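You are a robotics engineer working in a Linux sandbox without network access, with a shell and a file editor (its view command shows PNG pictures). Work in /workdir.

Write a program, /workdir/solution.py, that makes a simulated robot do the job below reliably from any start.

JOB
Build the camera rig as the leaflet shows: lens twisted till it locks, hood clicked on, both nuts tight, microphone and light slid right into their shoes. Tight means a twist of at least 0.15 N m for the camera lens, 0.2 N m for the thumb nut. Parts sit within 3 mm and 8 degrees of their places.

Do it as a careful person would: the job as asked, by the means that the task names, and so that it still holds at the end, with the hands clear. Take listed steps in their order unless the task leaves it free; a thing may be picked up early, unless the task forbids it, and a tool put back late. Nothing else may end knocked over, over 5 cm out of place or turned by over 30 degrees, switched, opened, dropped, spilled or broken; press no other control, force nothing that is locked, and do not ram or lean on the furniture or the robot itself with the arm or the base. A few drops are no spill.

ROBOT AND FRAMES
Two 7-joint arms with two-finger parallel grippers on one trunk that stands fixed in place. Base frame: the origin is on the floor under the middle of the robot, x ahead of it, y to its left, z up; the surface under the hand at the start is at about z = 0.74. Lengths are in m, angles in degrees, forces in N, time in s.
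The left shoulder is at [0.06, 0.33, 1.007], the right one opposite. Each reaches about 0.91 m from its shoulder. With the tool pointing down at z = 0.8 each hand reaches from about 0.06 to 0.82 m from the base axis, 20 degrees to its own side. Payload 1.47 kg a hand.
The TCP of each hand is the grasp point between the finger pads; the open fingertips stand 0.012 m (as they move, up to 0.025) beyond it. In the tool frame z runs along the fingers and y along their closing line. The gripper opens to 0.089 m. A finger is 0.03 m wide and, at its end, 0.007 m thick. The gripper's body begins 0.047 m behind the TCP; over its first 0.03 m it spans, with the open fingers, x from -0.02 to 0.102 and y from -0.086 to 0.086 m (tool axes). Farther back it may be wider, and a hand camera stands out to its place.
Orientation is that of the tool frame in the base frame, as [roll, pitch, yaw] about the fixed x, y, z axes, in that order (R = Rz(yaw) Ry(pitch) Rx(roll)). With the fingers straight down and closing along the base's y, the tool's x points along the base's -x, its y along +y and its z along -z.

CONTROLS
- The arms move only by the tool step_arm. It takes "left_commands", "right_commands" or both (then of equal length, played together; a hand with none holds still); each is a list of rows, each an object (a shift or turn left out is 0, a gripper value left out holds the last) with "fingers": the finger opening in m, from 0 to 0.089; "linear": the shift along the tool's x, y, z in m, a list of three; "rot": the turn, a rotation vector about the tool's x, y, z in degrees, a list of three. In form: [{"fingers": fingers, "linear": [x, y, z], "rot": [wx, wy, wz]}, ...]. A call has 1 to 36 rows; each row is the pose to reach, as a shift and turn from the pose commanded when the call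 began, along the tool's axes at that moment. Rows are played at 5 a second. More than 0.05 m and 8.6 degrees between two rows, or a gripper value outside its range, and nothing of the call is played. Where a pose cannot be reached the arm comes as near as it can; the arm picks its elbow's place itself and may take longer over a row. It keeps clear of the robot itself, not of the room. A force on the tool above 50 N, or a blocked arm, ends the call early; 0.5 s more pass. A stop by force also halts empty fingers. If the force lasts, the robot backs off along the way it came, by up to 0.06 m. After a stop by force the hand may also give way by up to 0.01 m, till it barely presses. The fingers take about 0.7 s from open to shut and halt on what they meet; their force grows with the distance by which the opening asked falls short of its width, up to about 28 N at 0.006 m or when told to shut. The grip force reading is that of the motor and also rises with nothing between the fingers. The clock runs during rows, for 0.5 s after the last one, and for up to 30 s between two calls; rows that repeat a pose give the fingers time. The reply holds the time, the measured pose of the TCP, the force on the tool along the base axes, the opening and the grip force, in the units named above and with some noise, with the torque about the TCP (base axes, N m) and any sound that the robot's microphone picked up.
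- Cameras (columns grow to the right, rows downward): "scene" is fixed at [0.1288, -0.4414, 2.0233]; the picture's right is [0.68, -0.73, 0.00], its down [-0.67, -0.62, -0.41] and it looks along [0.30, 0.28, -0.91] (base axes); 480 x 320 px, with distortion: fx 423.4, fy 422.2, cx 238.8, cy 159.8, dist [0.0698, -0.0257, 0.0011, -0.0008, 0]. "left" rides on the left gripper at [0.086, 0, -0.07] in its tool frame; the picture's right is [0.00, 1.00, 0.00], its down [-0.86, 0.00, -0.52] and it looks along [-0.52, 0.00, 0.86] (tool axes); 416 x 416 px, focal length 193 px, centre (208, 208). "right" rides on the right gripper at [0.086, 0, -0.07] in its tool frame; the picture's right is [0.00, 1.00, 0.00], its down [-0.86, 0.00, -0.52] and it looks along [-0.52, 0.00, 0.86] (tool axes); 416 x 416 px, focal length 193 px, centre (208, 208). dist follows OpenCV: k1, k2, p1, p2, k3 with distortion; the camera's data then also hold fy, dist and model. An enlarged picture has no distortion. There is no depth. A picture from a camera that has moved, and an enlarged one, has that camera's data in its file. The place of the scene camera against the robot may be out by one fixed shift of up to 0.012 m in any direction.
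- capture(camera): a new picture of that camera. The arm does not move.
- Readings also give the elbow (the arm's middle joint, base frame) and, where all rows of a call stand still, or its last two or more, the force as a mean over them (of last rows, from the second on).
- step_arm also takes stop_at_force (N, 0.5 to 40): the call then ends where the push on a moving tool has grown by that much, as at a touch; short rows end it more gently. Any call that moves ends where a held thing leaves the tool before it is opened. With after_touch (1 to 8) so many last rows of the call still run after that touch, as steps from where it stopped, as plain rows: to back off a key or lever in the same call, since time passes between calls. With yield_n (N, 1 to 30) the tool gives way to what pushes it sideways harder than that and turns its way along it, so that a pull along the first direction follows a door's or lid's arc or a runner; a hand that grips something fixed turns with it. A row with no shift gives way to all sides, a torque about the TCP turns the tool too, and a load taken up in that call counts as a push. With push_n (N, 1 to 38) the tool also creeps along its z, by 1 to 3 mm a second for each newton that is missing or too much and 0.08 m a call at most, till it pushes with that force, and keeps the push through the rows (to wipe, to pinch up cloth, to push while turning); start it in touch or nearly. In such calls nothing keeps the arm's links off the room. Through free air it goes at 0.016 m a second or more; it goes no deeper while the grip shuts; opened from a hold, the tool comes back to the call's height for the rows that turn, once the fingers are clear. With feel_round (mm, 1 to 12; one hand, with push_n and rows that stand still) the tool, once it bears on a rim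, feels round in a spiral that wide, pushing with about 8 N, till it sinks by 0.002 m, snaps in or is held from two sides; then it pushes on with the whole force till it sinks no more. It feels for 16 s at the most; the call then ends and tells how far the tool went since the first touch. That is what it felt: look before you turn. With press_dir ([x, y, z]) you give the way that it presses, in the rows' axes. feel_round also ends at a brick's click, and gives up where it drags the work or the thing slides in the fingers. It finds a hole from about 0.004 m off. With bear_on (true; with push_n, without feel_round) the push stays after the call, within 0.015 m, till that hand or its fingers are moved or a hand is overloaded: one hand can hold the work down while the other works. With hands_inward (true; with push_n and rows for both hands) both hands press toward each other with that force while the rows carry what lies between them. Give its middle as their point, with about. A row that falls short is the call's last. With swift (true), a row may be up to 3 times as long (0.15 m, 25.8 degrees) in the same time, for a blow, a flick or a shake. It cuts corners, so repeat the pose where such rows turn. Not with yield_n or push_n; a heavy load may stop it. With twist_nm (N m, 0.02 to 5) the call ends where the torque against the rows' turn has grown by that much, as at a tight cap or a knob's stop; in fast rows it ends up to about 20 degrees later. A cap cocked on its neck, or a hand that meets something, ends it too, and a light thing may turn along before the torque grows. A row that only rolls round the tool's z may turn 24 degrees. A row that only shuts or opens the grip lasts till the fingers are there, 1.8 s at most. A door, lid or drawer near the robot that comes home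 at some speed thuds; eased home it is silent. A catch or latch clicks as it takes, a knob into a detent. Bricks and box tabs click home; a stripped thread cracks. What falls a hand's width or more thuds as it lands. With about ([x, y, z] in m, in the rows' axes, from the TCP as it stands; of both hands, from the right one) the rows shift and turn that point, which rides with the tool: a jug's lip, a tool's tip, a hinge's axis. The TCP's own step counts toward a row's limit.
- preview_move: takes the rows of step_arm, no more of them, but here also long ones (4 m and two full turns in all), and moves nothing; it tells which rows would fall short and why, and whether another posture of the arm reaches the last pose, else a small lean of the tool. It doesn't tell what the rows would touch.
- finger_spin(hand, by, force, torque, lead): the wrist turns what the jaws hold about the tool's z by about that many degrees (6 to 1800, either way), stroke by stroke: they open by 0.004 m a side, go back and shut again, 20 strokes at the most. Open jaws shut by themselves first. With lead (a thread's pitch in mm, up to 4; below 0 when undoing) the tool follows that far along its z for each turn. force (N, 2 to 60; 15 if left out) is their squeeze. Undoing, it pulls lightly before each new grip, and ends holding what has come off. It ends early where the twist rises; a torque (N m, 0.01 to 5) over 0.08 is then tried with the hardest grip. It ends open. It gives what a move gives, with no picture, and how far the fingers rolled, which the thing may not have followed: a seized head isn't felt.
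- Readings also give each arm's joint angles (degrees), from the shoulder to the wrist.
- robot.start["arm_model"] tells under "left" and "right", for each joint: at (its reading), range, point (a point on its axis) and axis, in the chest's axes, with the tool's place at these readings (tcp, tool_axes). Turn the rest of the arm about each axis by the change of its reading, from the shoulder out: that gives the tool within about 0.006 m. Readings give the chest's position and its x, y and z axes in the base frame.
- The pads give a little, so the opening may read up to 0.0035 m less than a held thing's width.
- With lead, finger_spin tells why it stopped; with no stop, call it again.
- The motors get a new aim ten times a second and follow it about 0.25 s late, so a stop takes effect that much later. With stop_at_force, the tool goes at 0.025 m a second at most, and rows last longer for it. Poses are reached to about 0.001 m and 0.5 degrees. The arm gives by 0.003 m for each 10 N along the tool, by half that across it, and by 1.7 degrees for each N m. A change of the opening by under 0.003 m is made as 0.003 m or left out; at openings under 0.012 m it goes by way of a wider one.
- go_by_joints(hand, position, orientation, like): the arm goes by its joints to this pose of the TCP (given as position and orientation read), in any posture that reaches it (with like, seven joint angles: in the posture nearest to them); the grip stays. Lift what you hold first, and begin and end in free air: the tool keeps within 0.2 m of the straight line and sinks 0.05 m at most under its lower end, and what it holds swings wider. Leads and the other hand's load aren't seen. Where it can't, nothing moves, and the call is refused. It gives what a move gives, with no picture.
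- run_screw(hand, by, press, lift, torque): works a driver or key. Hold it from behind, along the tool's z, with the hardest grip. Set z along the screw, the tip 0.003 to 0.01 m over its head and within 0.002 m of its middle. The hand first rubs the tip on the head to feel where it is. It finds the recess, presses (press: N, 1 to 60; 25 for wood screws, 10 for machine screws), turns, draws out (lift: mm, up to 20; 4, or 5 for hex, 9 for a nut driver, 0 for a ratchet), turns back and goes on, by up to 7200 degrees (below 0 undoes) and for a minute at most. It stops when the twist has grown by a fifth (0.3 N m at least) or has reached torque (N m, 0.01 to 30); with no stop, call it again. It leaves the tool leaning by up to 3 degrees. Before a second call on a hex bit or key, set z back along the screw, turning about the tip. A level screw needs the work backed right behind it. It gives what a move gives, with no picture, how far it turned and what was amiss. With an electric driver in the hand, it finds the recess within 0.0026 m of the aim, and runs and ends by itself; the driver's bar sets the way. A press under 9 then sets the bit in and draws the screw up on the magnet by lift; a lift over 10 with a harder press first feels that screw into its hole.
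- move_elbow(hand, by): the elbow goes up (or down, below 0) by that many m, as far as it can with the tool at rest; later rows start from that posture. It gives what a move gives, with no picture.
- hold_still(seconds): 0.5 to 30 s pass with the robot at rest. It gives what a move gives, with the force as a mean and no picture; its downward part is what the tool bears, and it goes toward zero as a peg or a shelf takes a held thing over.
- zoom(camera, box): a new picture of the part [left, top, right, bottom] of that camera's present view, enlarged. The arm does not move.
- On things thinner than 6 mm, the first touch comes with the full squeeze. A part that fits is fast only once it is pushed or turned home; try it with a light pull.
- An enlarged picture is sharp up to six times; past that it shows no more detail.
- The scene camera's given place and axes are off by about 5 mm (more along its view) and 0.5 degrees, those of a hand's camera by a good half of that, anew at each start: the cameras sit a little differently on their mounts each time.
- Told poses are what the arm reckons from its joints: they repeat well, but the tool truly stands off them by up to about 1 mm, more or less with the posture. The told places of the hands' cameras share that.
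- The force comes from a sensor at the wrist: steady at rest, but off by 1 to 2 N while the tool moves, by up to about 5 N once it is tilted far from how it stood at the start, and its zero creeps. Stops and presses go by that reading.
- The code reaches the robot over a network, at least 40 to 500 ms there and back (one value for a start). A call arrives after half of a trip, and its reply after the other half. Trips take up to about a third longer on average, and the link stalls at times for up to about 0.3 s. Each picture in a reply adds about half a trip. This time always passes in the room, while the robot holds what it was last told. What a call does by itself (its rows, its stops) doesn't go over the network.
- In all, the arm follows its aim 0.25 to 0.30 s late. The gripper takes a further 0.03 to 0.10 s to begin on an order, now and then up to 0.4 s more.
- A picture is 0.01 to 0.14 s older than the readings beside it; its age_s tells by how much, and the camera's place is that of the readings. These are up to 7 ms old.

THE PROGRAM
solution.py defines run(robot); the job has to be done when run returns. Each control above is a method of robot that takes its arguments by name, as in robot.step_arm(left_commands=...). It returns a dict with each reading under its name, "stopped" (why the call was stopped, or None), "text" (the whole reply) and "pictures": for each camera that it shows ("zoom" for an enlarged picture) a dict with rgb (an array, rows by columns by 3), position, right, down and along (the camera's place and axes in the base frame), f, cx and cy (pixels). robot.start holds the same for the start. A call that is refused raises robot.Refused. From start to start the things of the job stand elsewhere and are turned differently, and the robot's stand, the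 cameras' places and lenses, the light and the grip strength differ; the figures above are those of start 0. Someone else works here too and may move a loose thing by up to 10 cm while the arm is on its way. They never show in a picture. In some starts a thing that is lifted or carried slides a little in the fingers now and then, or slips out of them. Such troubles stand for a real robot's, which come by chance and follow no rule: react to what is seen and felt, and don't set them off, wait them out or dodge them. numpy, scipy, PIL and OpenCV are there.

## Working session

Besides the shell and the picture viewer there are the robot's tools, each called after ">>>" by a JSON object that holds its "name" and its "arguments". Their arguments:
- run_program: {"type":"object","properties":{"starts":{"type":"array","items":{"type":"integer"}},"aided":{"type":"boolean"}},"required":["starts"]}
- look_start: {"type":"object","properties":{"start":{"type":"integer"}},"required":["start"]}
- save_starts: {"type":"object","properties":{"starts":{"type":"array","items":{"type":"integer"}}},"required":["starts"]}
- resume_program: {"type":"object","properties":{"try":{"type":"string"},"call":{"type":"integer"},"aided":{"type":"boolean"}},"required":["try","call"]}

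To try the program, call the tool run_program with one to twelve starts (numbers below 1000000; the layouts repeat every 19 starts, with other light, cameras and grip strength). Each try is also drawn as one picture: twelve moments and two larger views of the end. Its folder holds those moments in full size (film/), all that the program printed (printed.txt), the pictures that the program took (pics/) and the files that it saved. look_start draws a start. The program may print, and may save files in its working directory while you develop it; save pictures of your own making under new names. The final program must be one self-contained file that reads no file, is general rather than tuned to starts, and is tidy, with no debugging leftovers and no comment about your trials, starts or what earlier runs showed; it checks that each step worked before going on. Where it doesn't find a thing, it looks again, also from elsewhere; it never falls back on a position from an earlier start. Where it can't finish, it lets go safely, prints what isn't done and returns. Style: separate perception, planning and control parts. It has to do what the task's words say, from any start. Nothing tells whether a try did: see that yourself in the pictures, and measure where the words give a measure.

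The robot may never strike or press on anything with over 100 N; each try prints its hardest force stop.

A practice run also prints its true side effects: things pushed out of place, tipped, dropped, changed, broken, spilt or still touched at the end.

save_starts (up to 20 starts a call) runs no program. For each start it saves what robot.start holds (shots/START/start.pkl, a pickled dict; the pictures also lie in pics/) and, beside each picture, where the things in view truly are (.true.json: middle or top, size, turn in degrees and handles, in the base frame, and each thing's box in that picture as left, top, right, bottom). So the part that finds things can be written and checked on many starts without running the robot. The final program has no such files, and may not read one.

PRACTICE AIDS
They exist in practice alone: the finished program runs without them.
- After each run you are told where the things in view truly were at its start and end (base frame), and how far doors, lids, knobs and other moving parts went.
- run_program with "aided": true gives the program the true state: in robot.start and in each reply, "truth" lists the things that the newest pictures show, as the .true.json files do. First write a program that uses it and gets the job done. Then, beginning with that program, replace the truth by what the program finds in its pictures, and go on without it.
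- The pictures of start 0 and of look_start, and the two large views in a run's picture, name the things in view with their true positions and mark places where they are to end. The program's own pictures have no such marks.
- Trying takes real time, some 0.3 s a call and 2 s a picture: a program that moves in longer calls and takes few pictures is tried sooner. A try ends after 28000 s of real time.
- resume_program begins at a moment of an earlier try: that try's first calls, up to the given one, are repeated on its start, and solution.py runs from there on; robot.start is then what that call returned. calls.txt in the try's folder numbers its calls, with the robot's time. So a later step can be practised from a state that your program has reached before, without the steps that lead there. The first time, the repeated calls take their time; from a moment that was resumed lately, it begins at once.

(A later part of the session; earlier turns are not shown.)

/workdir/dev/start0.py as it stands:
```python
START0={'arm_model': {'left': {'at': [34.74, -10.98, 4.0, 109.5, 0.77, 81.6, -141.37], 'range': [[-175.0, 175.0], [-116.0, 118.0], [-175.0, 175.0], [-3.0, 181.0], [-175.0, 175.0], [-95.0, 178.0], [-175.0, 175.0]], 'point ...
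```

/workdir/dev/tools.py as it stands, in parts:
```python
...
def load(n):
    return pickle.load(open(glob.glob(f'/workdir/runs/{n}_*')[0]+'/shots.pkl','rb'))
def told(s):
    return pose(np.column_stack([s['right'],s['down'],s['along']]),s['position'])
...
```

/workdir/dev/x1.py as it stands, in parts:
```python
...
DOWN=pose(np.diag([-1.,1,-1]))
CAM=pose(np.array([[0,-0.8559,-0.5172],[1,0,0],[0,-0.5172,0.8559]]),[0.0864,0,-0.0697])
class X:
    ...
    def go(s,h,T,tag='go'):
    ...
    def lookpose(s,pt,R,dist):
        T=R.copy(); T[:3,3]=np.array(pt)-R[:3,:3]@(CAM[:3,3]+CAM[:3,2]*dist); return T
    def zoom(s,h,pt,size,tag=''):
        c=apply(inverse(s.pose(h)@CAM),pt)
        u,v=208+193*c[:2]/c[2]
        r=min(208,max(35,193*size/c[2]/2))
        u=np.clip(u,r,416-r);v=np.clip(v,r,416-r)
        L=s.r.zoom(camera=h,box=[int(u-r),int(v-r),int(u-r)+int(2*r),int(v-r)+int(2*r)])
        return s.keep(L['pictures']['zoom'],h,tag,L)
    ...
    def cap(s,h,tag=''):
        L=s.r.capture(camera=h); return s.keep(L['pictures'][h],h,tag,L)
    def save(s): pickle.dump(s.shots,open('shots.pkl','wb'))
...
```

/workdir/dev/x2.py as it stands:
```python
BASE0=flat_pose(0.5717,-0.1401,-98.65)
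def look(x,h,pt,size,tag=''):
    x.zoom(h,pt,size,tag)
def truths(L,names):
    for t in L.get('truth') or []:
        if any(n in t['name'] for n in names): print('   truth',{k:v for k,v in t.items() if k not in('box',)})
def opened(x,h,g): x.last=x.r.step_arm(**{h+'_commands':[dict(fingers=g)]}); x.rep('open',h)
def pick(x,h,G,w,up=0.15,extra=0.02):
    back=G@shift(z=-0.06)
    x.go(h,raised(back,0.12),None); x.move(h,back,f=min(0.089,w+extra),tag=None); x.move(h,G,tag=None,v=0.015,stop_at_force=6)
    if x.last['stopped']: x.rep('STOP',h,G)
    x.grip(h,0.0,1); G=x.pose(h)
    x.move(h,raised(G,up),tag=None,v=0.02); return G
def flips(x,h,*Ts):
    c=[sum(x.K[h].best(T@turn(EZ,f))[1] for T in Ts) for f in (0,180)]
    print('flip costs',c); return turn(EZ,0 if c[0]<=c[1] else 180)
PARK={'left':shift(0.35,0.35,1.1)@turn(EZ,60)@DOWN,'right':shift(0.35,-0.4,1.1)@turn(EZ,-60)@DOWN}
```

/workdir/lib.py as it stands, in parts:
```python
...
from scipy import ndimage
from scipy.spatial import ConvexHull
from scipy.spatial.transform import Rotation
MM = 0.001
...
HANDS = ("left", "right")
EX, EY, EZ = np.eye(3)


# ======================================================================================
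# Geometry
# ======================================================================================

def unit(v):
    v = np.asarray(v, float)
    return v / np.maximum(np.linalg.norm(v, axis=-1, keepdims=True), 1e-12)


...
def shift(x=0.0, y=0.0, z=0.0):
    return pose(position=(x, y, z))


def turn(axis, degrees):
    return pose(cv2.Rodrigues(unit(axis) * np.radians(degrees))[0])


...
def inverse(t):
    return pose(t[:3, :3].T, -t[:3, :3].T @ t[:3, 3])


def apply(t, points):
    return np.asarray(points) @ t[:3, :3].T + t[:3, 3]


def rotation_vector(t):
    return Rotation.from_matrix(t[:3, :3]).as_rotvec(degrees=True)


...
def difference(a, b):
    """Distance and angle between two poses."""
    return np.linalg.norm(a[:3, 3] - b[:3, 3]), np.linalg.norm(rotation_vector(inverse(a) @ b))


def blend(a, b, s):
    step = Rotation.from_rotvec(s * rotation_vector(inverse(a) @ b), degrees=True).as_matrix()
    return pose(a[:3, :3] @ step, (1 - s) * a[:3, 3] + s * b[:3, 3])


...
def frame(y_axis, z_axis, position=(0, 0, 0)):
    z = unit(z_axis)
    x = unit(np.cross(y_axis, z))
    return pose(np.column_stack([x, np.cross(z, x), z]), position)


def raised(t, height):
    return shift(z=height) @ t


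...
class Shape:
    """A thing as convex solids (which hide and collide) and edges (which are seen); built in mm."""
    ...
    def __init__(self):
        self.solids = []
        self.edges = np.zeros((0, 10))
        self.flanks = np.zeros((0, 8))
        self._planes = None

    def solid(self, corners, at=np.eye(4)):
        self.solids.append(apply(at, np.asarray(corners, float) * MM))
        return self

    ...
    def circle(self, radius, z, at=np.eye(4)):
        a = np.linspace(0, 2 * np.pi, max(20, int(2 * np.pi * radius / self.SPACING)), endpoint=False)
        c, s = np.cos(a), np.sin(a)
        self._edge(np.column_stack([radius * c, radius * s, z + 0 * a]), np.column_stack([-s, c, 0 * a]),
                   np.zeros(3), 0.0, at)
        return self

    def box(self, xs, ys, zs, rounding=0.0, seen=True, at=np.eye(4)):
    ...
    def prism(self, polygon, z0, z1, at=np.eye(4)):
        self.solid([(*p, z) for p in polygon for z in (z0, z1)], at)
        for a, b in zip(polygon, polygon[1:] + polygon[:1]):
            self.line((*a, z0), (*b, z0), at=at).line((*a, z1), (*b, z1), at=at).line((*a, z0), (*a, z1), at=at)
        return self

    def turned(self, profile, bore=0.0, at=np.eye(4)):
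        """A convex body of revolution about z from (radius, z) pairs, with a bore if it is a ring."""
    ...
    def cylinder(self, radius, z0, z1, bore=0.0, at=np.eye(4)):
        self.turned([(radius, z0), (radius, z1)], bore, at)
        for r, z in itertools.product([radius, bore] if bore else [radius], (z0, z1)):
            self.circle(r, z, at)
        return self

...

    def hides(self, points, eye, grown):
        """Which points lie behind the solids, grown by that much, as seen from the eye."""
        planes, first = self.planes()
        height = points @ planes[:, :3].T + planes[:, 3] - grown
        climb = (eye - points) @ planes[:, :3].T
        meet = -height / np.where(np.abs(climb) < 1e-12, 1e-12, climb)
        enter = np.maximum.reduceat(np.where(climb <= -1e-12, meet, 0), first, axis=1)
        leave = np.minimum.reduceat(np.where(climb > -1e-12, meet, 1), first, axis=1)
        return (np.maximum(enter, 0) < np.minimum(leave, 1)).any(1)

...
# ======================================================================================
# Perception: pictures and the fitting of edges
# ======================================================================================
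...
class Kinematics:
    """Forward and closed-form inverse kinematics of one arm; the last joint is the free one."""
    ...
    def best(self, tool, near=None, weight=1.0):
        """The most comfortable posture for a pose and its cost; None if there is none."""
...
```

View /workdir/pics/m.png

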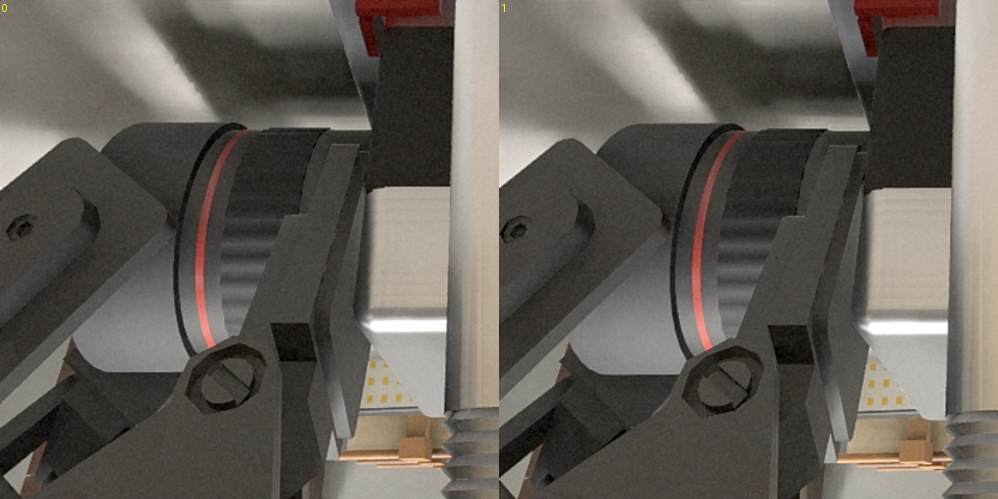

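```bash
cd /workdir; cat > dev/lay.py <<'E'
import json,glob,numpy as np,cv2
def truth(n):
    out=[]
    for f in sorted(glob.glob(f'/workdir/shots/{n}/pics/*.true.json')):
        for t in json.load(open(f))['things']:
            if not any(o['name']==t['name'] and o['centre']==t['centre'] for o in out): out.append(t)
    return out
if __name__=='__main__':
    ims=[]
    for n in range(19):
        im=np.full((300,400,3),255,np.uint8)
        P=lambda x,y:(int(200-(y+0.13)*420),int(300-(x-0.28)*420))
        for t in truth(n):
            c=np.array(t['centre'][:2]);a=np.radians(t['yaw']);u=np.array([np.cos(a),np.sin(a)]);v=np.array([-u[1],u[0]])
            w,d=t['size'][0]/2,t['size'][1]/2
            job=any(k in t['name'] for k in('rig base','video','battery','top bar','grip','micro','amber','lens','thumb'))
            if 'leaflet' in t['name']: d*=0.62
            cv2.polylines(im,[np.array([P(*(c+i*w*u+j*d*v)) for i,j in((1,1),(1,-1),(-1,-1),(-1,1))])],True,(0,0,0) if job else (0,0,255),1)
            cv2.putText(im,t['name'].split()[-1][:4],P(*c),0,0.33,(200,0,0) if job else (0,0,255))
            if t['name']=='rig base':
                cv2.polylines(im,[np.array([P(*(c+i*u+j*v)) for i,j in((.05,-.05),(.05,-.125),(-.05,-.125),(-.05,-.05))])],True,(0,160,0),1)
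                print(n,t['centre'],t['yaw'],t['foot_top_z'])
        cv2.putText(im,str(n),(2,14),0,0.5,(0,0,0)); cv2.rectangle(im,(0,0),(399,299),(128,128,128)); ims.append(im)
    ims.append(ims[0]*0)
    cv2.imwrite('/workdir/pics/m.png',np.vstack([np.hstack(ims[k:k+4]) for k in range(0,20,4)]))
E
python3 dev/lay.py
```

```text
0 [0.572, -0.14, 0.793] -99.0 [0.74, 0.847]
1 [0.617, -0.11, 0.793] -90.0 [0.74, 0.847]
2 [0.6, -0.029, 0.793] 88.0 [0.74, 0.847]
3 [0.633, -0.102, 0.793] -89.0 [0.74, 0.847]
4 [0.619, -0.126, 0.793] -87.0 [0.74, 0.847]
5 [0.714, -0.074, 0.793] -87.0 [0.74, 0.847]
6 [0.681, -0.04, 0.793] -92.0 [0.74, 0.847]
7 [0.638, -0.124, 0.793] -90.0 [0.74, 0.847]
8 [0.621, -0.105, 0.793] -95.0 [0.74, 0.847]
9 [0.618, -0.232, 0.793] 88.0 [0.74, 0.847]
10 [0.618, -0.06, 0.793] -90.0 [0.74, 0.847]
11 [0.678, -0.219, 0.793] -91.0 [0.74, 0.847]
12 [0.576, -0.008, 0.793] -81.0 [0.74, 0.847]
13 [0.668, -0.11, 0.793] -90.0 [0.74, 0.847]
14 [0.618, -0.102, 0.793] -93.0 [0.74, 0.847]
15 [0.622, -0.112, 0.793] -91.0 [0.74, 0.847]
16 [0.608, -0.199, 0.793] 83.0 [0.74, 0.847]
17 [0.614, -0.079, 0.793] -80.0 [0.74, 0.847]
18 [0.679, -0.043, 0.793] -84.0 [0.74, 0.847]
```

View /workdir/pics/m.png

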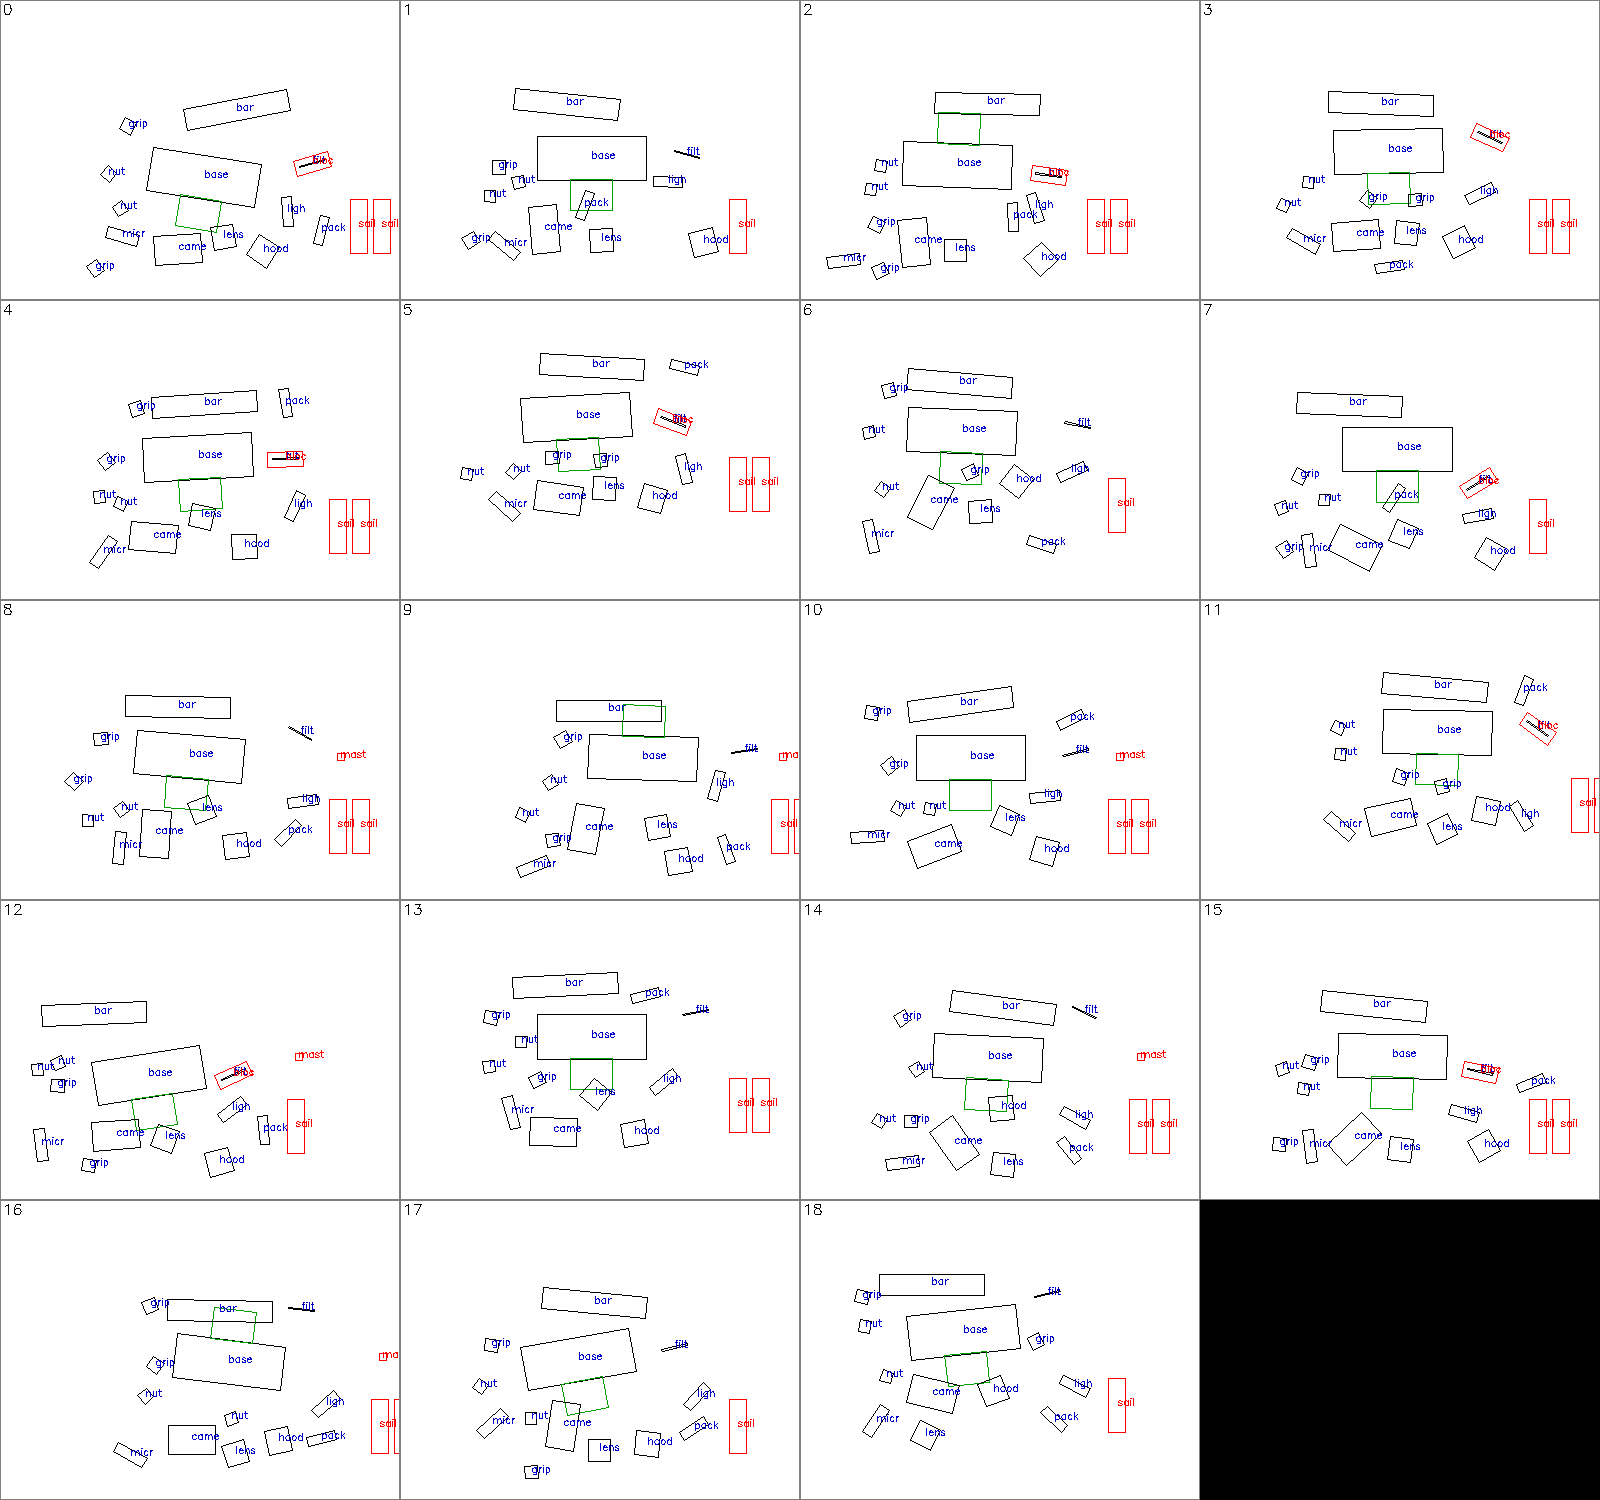

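```bash
cd /workdir; cp lib.py dev/lib_old.py; python3 - <<'E'
s=open('src/10_shape.py').read()
a,b=s.split('''

# ======================================================================================
# Perception''') if '# Perception' in s else (s,'')
s=a
s=s.replace('''        self.solids = []
''','''        self.solids, self.paints, self.colour = [], [], "dark"
''')
s=s.replace('''    def solid(self, corners, at=np.eye(4)):
        self.solids.append(apply(at, np.asarray(corners, float) * MM))
''','''    def paint(self, colour):
        """Sets the colour of the solids that are added from here on."""
        self.colour = colour
        return self

    def solid(self, corners, at=np.eye(4)):
        self.solids.append(apply(at, np.asarray(corners, float) * MM))
        self.paints.append(self.colour)
''')
s=s.replace('''    def hides(self''','''    def cloud(self, spacing=4 * MM):
        """Points all over the solids' faces."""
        points = []
        for solid in self.solids:
            for a, b, c in solid[ConvexHull(solid).simplices]:
                n = int(max(np.linalg.norm(b - a), np.linalg.norm(c - a)) / spacing) + 1
                u, v = np.nonzero(np.add.outer(np.arange(n + 1), np.arange(n + 1)) <= n)
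                points.append(a + np.outer(u / n, b - a) + np.outer(v / n, c - a))
        points = np.vstack(points)
        points = points[np.argsort(-np.linalg.norm(points - points.mean(0), axis=1))]
        return points[np.unique(np.round(points / spacing), axis=0, return_index=True)[1]]

    def hides(self''')
open('src/10_shape.py','w').write(s)
s=open('src/00_head.py').read()
s=s.replace("from scipy.spatial import ConvexHull","from scipy.spatial import ConvexHull, cKDTree")
s=s.replace("EX, EY, EZ = np.eye(3)\n",'''EX, EY, EZ = np.eye(3)


class Trouble(Exception):
    """A step did not work as planned."""
''')
s+='''

def moved(t, vector):
    return shift(*vector) @ t


def angle_between(a, b):
    return np.degrees(np.arccos(np.clip(unit(a) @ unit(b), -1, 1)))
'''
open('src/00_head.py','w').write(s)
E
cat > src/15_things.py <<'E'


ALONG_X = pose(np.column_stack([EY, EZ, EX]))
ALONG_Y = pose(np.column_stack([EX, EZ, -EY]))
SIDES = (-1, 1)


def base_shape():
    s = Shape().paint("slate").box((-130, 130), (-52.5, 52.5), (1, 13), 2.6).paint("red")
    section = [(0, 13), (4, 13), (4, 21.75), (1.4, 21.75), (0, 18.55)]
    for y, half_x, half_y, arm in ((-17.5, 56.5, 22.5, 12), (32.5, 34.5, 11.5, 8)):
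        for i, j in itertools.product(SIDES, SIDES):
            s.prism([(i * (half_x + u), z) for u, z in section], -y - j * (half_y - arm), -y - j * (half_y + 4), ALONG_Y)
            s.prism([(y + j * (half_y + u), z) for u, z in section], i * (half_x - arm), i * (half_x + 4), ALONG_X)
    for i in SIDES:
        at = shift(i * 0.108, -0.0175)
        s.paint("metal").turned([(3.8, 13), (3.8, 105.2), (3, 106.8)], at=at).circle(3.8, 13, at).circle(3, 106.8, at)
    return s


def camera_shape():
    s = Shape().paint("metal").box((-56, 56), (-33, 33), (0, 44), 4)
    s.paint("dark").box((-56, 56), (-22.5, 10.5), (4, 44.1), seen=False)
    for y in (-22.5, 10.5):
        s.line((-52, y, 44.1), (52, y, 44.1))
    s.box((-9, 9), (-6, 6), (44, 44.4))
    for x, radius, height in ((-42, 4.6, 35), (-25, 7.5, 34.5), (36, 8.5, 34.5)):
        s.cylinder(radius, 33, height, at=shift(x * MM, 0, 0.022) @ turn(EX, -90))
    return s.paint("metal").cylinder(27, 44, 50, 20.3)


def lens_shape():
    s = Shape().paint("metal").cylinder(20, 0, 4.8)
    s.paint("dark").cylinder(27, 4.8, 40.8).turned([(27.4, 18), (27.4, 34)]).cylinder(24.4, 40.8, 46.5)
    return s.circle(23.2, 47.3).paint("glass").cylinder(17.9, 47.2, 47.4)


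def hood_shape():
    return Shape().cylinder(28.95, 0, 21.8, 24.85)


def battery_shape():
    return Shape().paint("blue").box((-33.9, 33.9), (-10.9, 10.9), (0, 50), 2.7)


def grip_shape():
    s = Shape().paint("wood").turned([(14.1, 0), (16.1, 18.5), (16.85, 37), (16.1, 55.5), (14.1, 73.8)])
    return s.circle(14.1, 0).circle(14.1, 73.8).circle(4.25, 0).circle(4.25, 73.8)


def bar_shape():
    s = Shape().paint("slate").box((-125, 125), (-25, 25), (0, 8.9), 0.65).paint("metal")
    for i in SIDES:
        s.circle(4.45, 0, shift(i * 0.108)).circle(4.45, 8.9, shift(i * 0.108))
        at = shift(i * 0.048)
        s.box((-14.6, 14.6), (20.4, 24.3), (8.9, 15.7), at=at)
        for k in SIDES:
            s.prism([(k * 14.6, -1), (k * 14.6, 20.4), (k * 6.8, 20.4), (k * 6.8, 3.2), (k * 8.8, -1)], 12.6, 15.7, at)
            s.box((k * 10.6, k * 14.6), (-1, 20.4), (8.9, 12.6), seen=False, at=at)
            s.line((k * 14.6, -1, 8.9), (k * 14.6, 20.4, 8.9), at=at)
    return s


def nut_shape():
    return Shape().paint("red").cylinder(13.45, 0, 13.8).circle(4.15, 0).circle(4.15, 13.8)


def foot_shape(y):
    outline = [(-10, y - 10), (10, y - 10), (10, y + 8.5), (8.5, y + 10), (-8.5, y + 10), (-10, y + 8.5)]
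    return Shape().prism(outline, 0, 3).box((-6, 6), (y - 7.3, y + 7.3), (3, 13.4))


def microphone_shape():
    at = shift(z=0.0233) @ turn(EX, -90)
    s = foot_shape(3.3).cylinder(9.9, 7.35, 39.1, at=at).paint("red").cylinder(10, 12.1, 15.4, at=at)
    foam = [(6.55, -38.9), (9.75, -38), (12.1, -35.7), (12.95, -32.5), (12.95, 5.3), (12.5, 6.7), (11.6, 7.35)]
    return s.paint("slate").turned(foam, at=at)


def light_shape():
    s = foot_shape(-0.3).box((-34.9, 34.9), (-4.3, 11.6), (13.2, 59.8), 1.7)
    s.paint("panel").box((-30.3, 30.3), (-4.5, -4.3), (17, 58)).paint("dark")
    s.box((-34.9, 34.9), (-11.9, -4.3), (13.2, 17))
    for i in SIDES:
        s.box((i * 31.8, i * 34.9), (-11.9, -4.3), (17, 51.6)).box((i * 28.2, i * 31.8), (-11.9, -8.9), (17, 49.6))
    return s


def filter_shape():
    plate = [(-28, 0), (28, 0), (30.9, 2.9), (30.9, 43.6), (-30.9, 43.6), (-30.9, 2.9)]
    return Shape().paint("wood").prism(plate, -1.6, 1.6, ALONG_Y).box((-11.6, 11.6), (-1.6, 1.6), (43.6, 59.4))


def finger_tip(gap):
    """How far the fingertips stand beyond the TCP at an opening."""
    return np.sqrt(0.055 ** 2 - (gap / 2 - 0.008935) ** 2) - 0.030039


def gripper_boxes(gap):
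    """The +y half of the gripper as boxes in the tool frame: x, y and z spans and a margin, in mm."""
    g, t = gap / 2 / MM, finger_tip(gap) / MM
    return [((-16, 16), (g, g + 6.5), (t - 42, t - 3), 1), ((-13, 13), (g, g + 6.5), (t - 3, t), 1),
            ((-8, 8), (g + 6, g + 13), (t - 45, t - 9), 1.5), ((-14, 14), (g, g + 20), (t - 60, t - 42), 3),
            ((-8, 8), (g, g + 32), (t - 72, t - 52), 4), ((-8, 8), (0, g + 44), (t - 104, t - 64), 5),
            ((-24, 24), (0, 51), (-80, -47), 5), ((-38, 38), (0, 51), (-150, -80), 6),
            ((-57, -33), (0, 16), (-122, -84), 6), ((70, 106), (0, 14), (-105, -66), 6),
            ((30, 90), (0, 14), (-135, -95), 6), ((-42, 42), (0, 42), (-290, -150), 8)]


def gripper_shape(gap):
    s = Shape()
    for (xs, ys, zs, _), side in itertools.product(gripper_boxes(gap)[:7], SIDES):
        s.box(xs, side * np.array(ys), zs, seen=False)
    return s


class Pinch:
    """A pair of opposite faces to take a thing by; in mm.

    The fingertips pass the middle by one of the depths. The cost marks pinches that hold less well.
    """

    def __init__(self, middle, axis, width, depths, cost=0.0, leans=(0,)):
        self.middle, self.axis, self.width = np.array(middle) * MM, axis, width * MM
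        self.depths, self.cost, self.leans = np.array(depths) * MM, cost, leans


class Kind:
    """A kind of part: its shape, its pinches, its symmetry about z, and the ways it can lie."""

    def __init__(self, shape, pinches, fold=1, tipped=()):
        self.shape, self.pinches, self.fold = shape, pinches, fold
        self.round = fold > 2
        self.cloud = shape.cloud()
        corners = np.vstack(shape.solids)
        self.middle = (corners.min(0) + corners.max(0)) / 2
        self.radius = np.linalg.norm(corners - self.middle, axis=1).max()
        self.twins = [turn(EZ, 360 * k / fold) for k in range(fold)]
        self.rests = [np.eye(4)]
        for axis, degrees in tipped:
            rest = turn(axis, degrees) @ shift(*-self.middle)
            self.rests.append(raised(rest, -apply(rest, corners)[:, 2].min()))


def make_kinds():
    return {
        "base": Kind(base_shape(), [Pinch((0, 32.5, 17), EX, 77, (2.5,))]),
        "battery": Kind(battery_shape(), [Pinch((0, 0, 34), EY, 22, (8,)), Pinch((0, 0, 34), EX, 68, (8,), 0.5),
                                          Pinch((0, 0, 25), EX, 68, (2, 7), 1), Pinch((0, 0, 25), EZ, 50, (7,), 1)],
                        2, [(EX, 90), (EY, 90), (EX, 180)]),
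        "camera": Kind(camera_shape(), [Pinch((5.5, 0, 26), EY, 66, (12,)), Pinch((-45, 19, 22), EZ, 44, (11,)),
                                        Pinch((45, 19, 22), EZ, 44, (11,)), Pinch((-45, -19, 22), EZ, 44, (11,), 1),
                                        Pinch((45, -19, 22), EZ, 44, (11,), 1)],
                       1, [(EX, 90), (EX, -90), (EX, 180), (EY, 90), (EY, -90)]),
        "lens": Kind(lens_shape(), [Pinch((0, 0, 27), EY, 54, (12, 7))], 12, [(EX, 90), (EX, 180)]),
        "hood": Kind(hood_shape(), [Pinch((0, 0, 14), EY, 58, (9, 6, 2.5))], 12, [(EX, 90)]),
        "grip": Kind(grip_shape(), [Pinch((0, 0, 42), EY, 32, (15, 9))], 12, [(EX, 90)]),
        "bar": Kind(bar_shape(), [Pinch((0, 0, 4.5), EY, 50, (8, 3), 0, (0, -10, 10, -16, 16, -22, 22))], 1, [(EX, 180)]),
        "nut": Kind(nut_shape(), [Pinch((0, 0, 8), EY, 27, (4.5,))], 12, [(EX, 90)]),
        "microphone": Kind(microphone_shape(), [Pinch((0, -6, 23.3), EX, 26, (9, 4))], 1, [(EY, 95), (EY, -95)]),
        "light": Kind(light_shape(), [Pinch((0, 0, 42), EX, 70, (12, 6)), Pinch((0, 3.6, 46), EY, 16, (8,), 1)],
                      1, [(EX, 90), (EX, -90), (EY, 90), (EY, -90), (EX, 180)]),
        "filter": Kind(filter_shape(), [Pinch((0, 0, 53), EY, 3.2, (6.5,)), Pinch((0, 0, 53), EX, 23.2, (6.5,), 1.5),
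                                        Pinch((0, 0, 18), EX, 62, (0.5, 10), 3)], 2, [(EX, 90)]),
    }


class Thing:
    """One part and what is known of it. Its seat is its place on its host, the part that takes it."""

    def __init__(self, name, kind, host=None, seat=None):
        self.name, self.kind, self.host, self.seat = name, kind, host, seat
        self.pose = None
        self.hand, self.grasp = None, None
        self.fitted = False

    def middle(self):
        return apply(self.pose, self.kind.middle)

    def cloud(self):
        return apply(self.pose, self.kind.cloud)

    def goal(self):
        return self.host.pose @ self.seat


def make_things():
    """The parts of the leaflet by name. On the base, x runs along it and -y is the lens side."""
    kinds, things = make_kinds(), {}
    for name, host, seat in [
            ("base", None, None),
            ("battery", "base", shift(0, 0.0325, 0.013)),
            ("camera", "base", shift(0, 0.0045, 0.046) @ turn(EX, 90)),
            ("lens", "camera", shift(z=0.0452)),
            ("hood", "lens", shift(z=0.041)),
            ("left grip", "base", shift(-0.108, -0.0175, 0.013)),
            ("right grip", "base", shift(0.108, -0.0175, 0.013)),
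            ("bar", "base", shift(0, -0.0175, 0.087)),
            ("left nut", "base", shift(-0.108, -0.0175, 0.096)),
            ("right nut", "base", shift(0.108, -0.0175, 0.096)),
            ("microphone", "bar", shift(-0.048, 0.0071, 0.009)),
            ("light", "bar", shift(0.048, 0.0107, 0.009)),
            ("filter", "light", shift(0, -0.0065, 0.017))]:
        things[name] = Thing(name, kinds[name.split()[-1]], things.get(host), seat)
    return things
E
cat > src/60_arms.py <<'E'


# ======================================================================================
# Control: the arms
# ======================================================================================

class Arms:
    """The robot's calls, in poses of the base frame. aim is the pose that each hand was last told."""

    OPEN = 0.088

    def __init__(self, robot):
        self.robot, self.reading = robot, robot.start
        self.aim = {hand: self.pose(hand) for hand in HANDS}

    def pose(self, hand):
        rotation = Rotation.from_euler("xyz", self.reading[hand + "_orientation"], degrees=True)
        return pose(rotation.as_matrix(), self.reading[hand + "_position"])

    def joints(self, hand):
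        return np.array(self.reading[hand + "_joint angles"], float)

    def gap(self, hand):
        return float(np.clip(self.reading[hand + "_finger_gap"], 0, 0.089))

    def heard(self, *sounds):
        lines = [line for line in self.reading["text"].split("\n") if line.startswith("heard")]
        return any(sound in line for sound in sounds for line in lines)

    def call(self, control, **arguments):
        try:
            self.reading = getattr(self.robot, control)(**arguments)
        except self.robot.Refused as refusal:
            raise Trouble(f"{control} was refused: {refusal}") from refusal
        stopped = self.reading["stopped"]
        if stopped and "passed its limit" in stopped:
            self.aim = {hand: self.pose(hand) for hand in HANDS}
            raise Trouble("a hand ran into something")
        return stopped

    def play(self, hand, poses, fingers=None, **options):
        """Plays one row for each pose; gives why the call stopped, or None."""
        start = self.aim[hand]
        rows = [{"linear": step[:3, 3].tolist(), "rot": rotation_vector(step).tolist()}
                for step in (inverse(start) @ p for p in poses)]
        if fingers is not None:
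            rows[0]["fingers"] = float(np.clip(fingers, 0, self.OPEN))
        stopped = self.call("step_arm", **{hand + "_commands": rows}, **options)
        here = self.pose(hand)
        if stopped and "row's line" in stopped:
            line = [blend(a, b, s) for a, b in zip([start] + poses, poses) for s in np.linspace(0, 1, 9)]
            self.aim[hand] = min(line, key=lambda p: np.dot(difference(p, here), (1, MM)))
        elif stopped or "push_n" in options or difference(here, poses[-1])[0] > 12 * MM:
            self.aim[hand] = here
        else:
            self.aim[hand] = poses[-1]
        return stopped

    def follow(self, hand, poses, stride=0.025, sweep=6.0, fingers=None, **options):
        """Goes along straight lines through the poses, by so many metres and degrees a row at most."""
        rows = []
        for a, b in zip([self.aim[hand]] + poses, poses):
            n = int(max(np.array(difference(a, b)) / (stride, sweep))) + 1
            rows += [blend(a, b, (k + 1) / n) for k in range(n)]
        rows.append(rows[-1])
        for k in range(0, len(rows), 34):
            stopped = self.play(hand, rows[k:k + 34], fingers, **options)
            if stopped:
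                return stopped
        return None

    def glide(self, hand, poses, fingers=None, **options):
        """A move through free air, which has to arrive."""
        stopped = self.follow(hand, poses, fingers=fingers, **options)
        distance, angle = difference(self.pose(hand), poses[-1])
        if stopped or distance > 4 * MM or angle > 3:
            self.aim[hand] = self.pose(hand)
            raise Trouble(f"the {hand} hand did not get to its pose ({stopped or 'it fell short'})")

    def touch(self, hand, target, force, stride=0.004):
        """Goes toward a pose till the push has grown by the force; tells whether it touched."""
        return bool(self.follow(hand, [target], stride, stop_at_force=force))

    def swing(self, hand, target, joints):
        """Goes to a pose by the joints, into the posture given."""
        angles = Rotation.from_matrix(target[:3, :3]).as_euler("xyz", degrees=True)
        stopped = self.call("go_by_joints", hand=hand, position=target[:3, 3].tolist(),
                            orientation=angles.tolist(), like=joints.tolist())
        arrived = not stopped and difference(self.pose(hand), target)[0] < 4 * MM
        self.aim[hand] = target if arrived else self.pose(hand)
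        if not arrived:
            raise Trouble(f"the {hand} arm did not get to its pose ({stopped or 'it fell short'})")

    def set_fingers(self, hand, gap):
        self.play(hand, [self.aim[hand]], gap)
        return self.gap(hand)

    def feel(self, hand):
        """The force and the torque on a hand at rest."""
        self.call("hold_still", seconds=0.6)
        return np.array(self.reading[hand + "_mean force"]), np.array(self.reading[hand + "_ft_torque"])

    def press(self, hand, direction, force, poses=None, **options):
        """Presses along a direction of the base frame, standing still or along the poses."""
        way = self.aim[hand][:3, :3].T @ direction
        return self.play(hand, poses or [self.aim[hand]] * 5, push_n=force, press_dir=way.tolist(), **options)

    def spin(self, hand, degrees, torque, lead):
        """Turns what the jaws hold about the tool's z, stroke by stroke; gives the robot's report."""
        self.call("finger_spin", hand=hand, by=degrees, force=28, torque=torque, lead=lead)
        self.aim[hand] = self.pose(hand)
        return self.reading["text"]
E
python3 - <<'E'
import numpy as np
def tip(g): return 0.012+np.sqrt(0.055**2-(0.035465-(0.0888-g)/2)**2)-0.042039
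for g in (0,.02,.054,.0888): print(tip(g), np.sqrt(0.055 ** 2 - (g / 2 - 0.008935) ** 2) - 0.030039)
E
cat > dev/e9.py <<'E'
def survey_poses():
    out=[]
    for hand,ys in (('left',(0.16,-0.03)),('right',(-0.22,-0.41))):
        for k,y in enumerate(ys):
            for cx,tilt in ((0.44,0),(0.60,12),(0.74,24))[::1 if k==0 else -1]:
                R=turn(EY,-tilt)@turn(EZ,180)@DOWN
                out.append((hand,pose(R[:3,:3],np.array([cx,y,1.10])-R[:3,:3]@CAM[:3,3])))
    return out
def run(robot):
    x=X(robot)
    x.go('right',PARK['right'],None)
    B=[t for t in robot.start['truth'] if t['name']=='rig base'][0]; c=np.array(B['centre'])*[1,1,0]+[0,0,0.76]
    for hand in HANDS:
        for h,T in survey_poses():
            if h==hand and x.go(h,T,None): x.cap(h,'survey')
        s=1 if hand=='left' else -1
        for yaw,tilt,d in((180,20,0.3),(90,20,0.24),(270,20,0.3),(35*s,15,0.24),(180+45*s,42,0.3)):
            u=unit((c-x.K[hand].shoulder)*[1,1,0])
            T=x.lookpose(c,turn(np.cross(u,EZ),tilt)@turn(EZ,yaw+np.degrees(np.arctan2(u[1],u[0])))@DOWN,d)
            if T[2,3]<0.90: T=x.lookpose(c,T,d+(0.90-T[2,3])/-(T@CAM)[2,2])
            if x.go(hand,T,None): x.zoom(hand,c,0.26,'calib')
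        x.go(hand,PARK[hand],None)
    x.shots[0]['start_truth']=robot.start['truth']
    x.save()
E
python3 build.py dev/start0.py dev/x1.py dev/x2.py dev/e9.py; python3 - <<'E'
exec(open('/workdir/solution.py').read())
for h,T in survey_poses(): print(h,T[:3,3],Kinematics(START0,h).best(T))
import time;t=time.time();T=make_things();print(time.time()-t,{k:len(v.kind.cloud) for k,v in T.items()})
E
```

```text
0.024230381560876472 0.024230381560876476
0.02495068789691391 0.024950687896913907
0.021909587805637225 0.02190958780563722
0.011999479694203972 0.011999479694203976
left [0.3536 0.16   1.0303] (array([ 45.6037, -28.0732, -12.6014, 132.3043,  -6.0938,  75.2728,  36.    ]), np.float64(0.018232883113987578))
left [0.53   0.16   1.0139] (array([ 19.3576,  -4.0643,   2.1877, 117.0057,  -5.1006,  55.9796,  24.    ]), np.float64(0.04307234981051267))
left [0.6894 0.16   1.0012] (array([  6.9987,  18.6246,  11.3318,  95.8776, -15.2073,  43.6591,  26.    ]), np.float64(0.03767188371131016))
left [ 0.6894 -0.03    1.0012] (array([ 28.6615,  36.9762,   7.2042,  66.9851, -20.7211,  57.4401,  42.    ]), np.float64(0.041348608792987386))
left [ 0.53   -0.03    1.0139] (array([ 29.0311,  15.5512,  12.8988,  92.69  , -12.6436,  63.557 ,  46.    ]), np.float64(0.03655644728234801))
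left [ 0.3536 -0.03    1.0303] (array([ 31.0932,  -2.9496,  19.2243, 109.6287,   1.0143,  73.1591,  50.    ]), np.float64(0.0700731830050023))
right [ 0.3536 -0.22    1.0303] (array([ 32.8106, -33.1564,  -9.5843, 136.1133,  -5.3684,  76.7318,  26.    ]), np.float64(0.016154507366372667))
right [ 0.53   -0.22    1.0139] (array([ 29.292 ,  -7.8737, -14.2007, 120.8883,  -6.1054,  55.2821,  18.    ]), np.float64(0.04021193516152498))
right [ 0.6894 -0.22    1.0012] (array([  1.6654,  15.6528,  10.4318, 100.1854, -11.1128,  41.2721,  18.    ]), np.float64(0.03447852795039335))
right [ 0.6894 -0.41    1.0012] (array([-19.4892,  14.7332,  12.606 , 101.7648,   0.0705,  40.048 ,  -8.    ]), np.float64(0.027994235354664665))
right [ 0.53   -0.41    1.0139] (array([  2.1255,  -9.0941, -11.9755, 122.2773,   0.2066,  54.7964, -10.    ]), np.float64(0.03486328018376831))
right [ 0.3536 -0.41    1.0303] (array([  0.1903, -35.4524, -11.8522, 137.3548,  -7.006 ,  77.6066,  -8.    ]), np.float64(0.015033761502180904))
0.2205042839050293 {'base': 4428, 'battery': 722, 'camera': 2736, 'lens': 1322, 'hood': 576, 'left grip': 638, 'right grip': 638, 'bar': 1978, 'left nut': 138, 'right nut': 138, 'microphone': 598, 'light': 929, 'filter': 230}
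```

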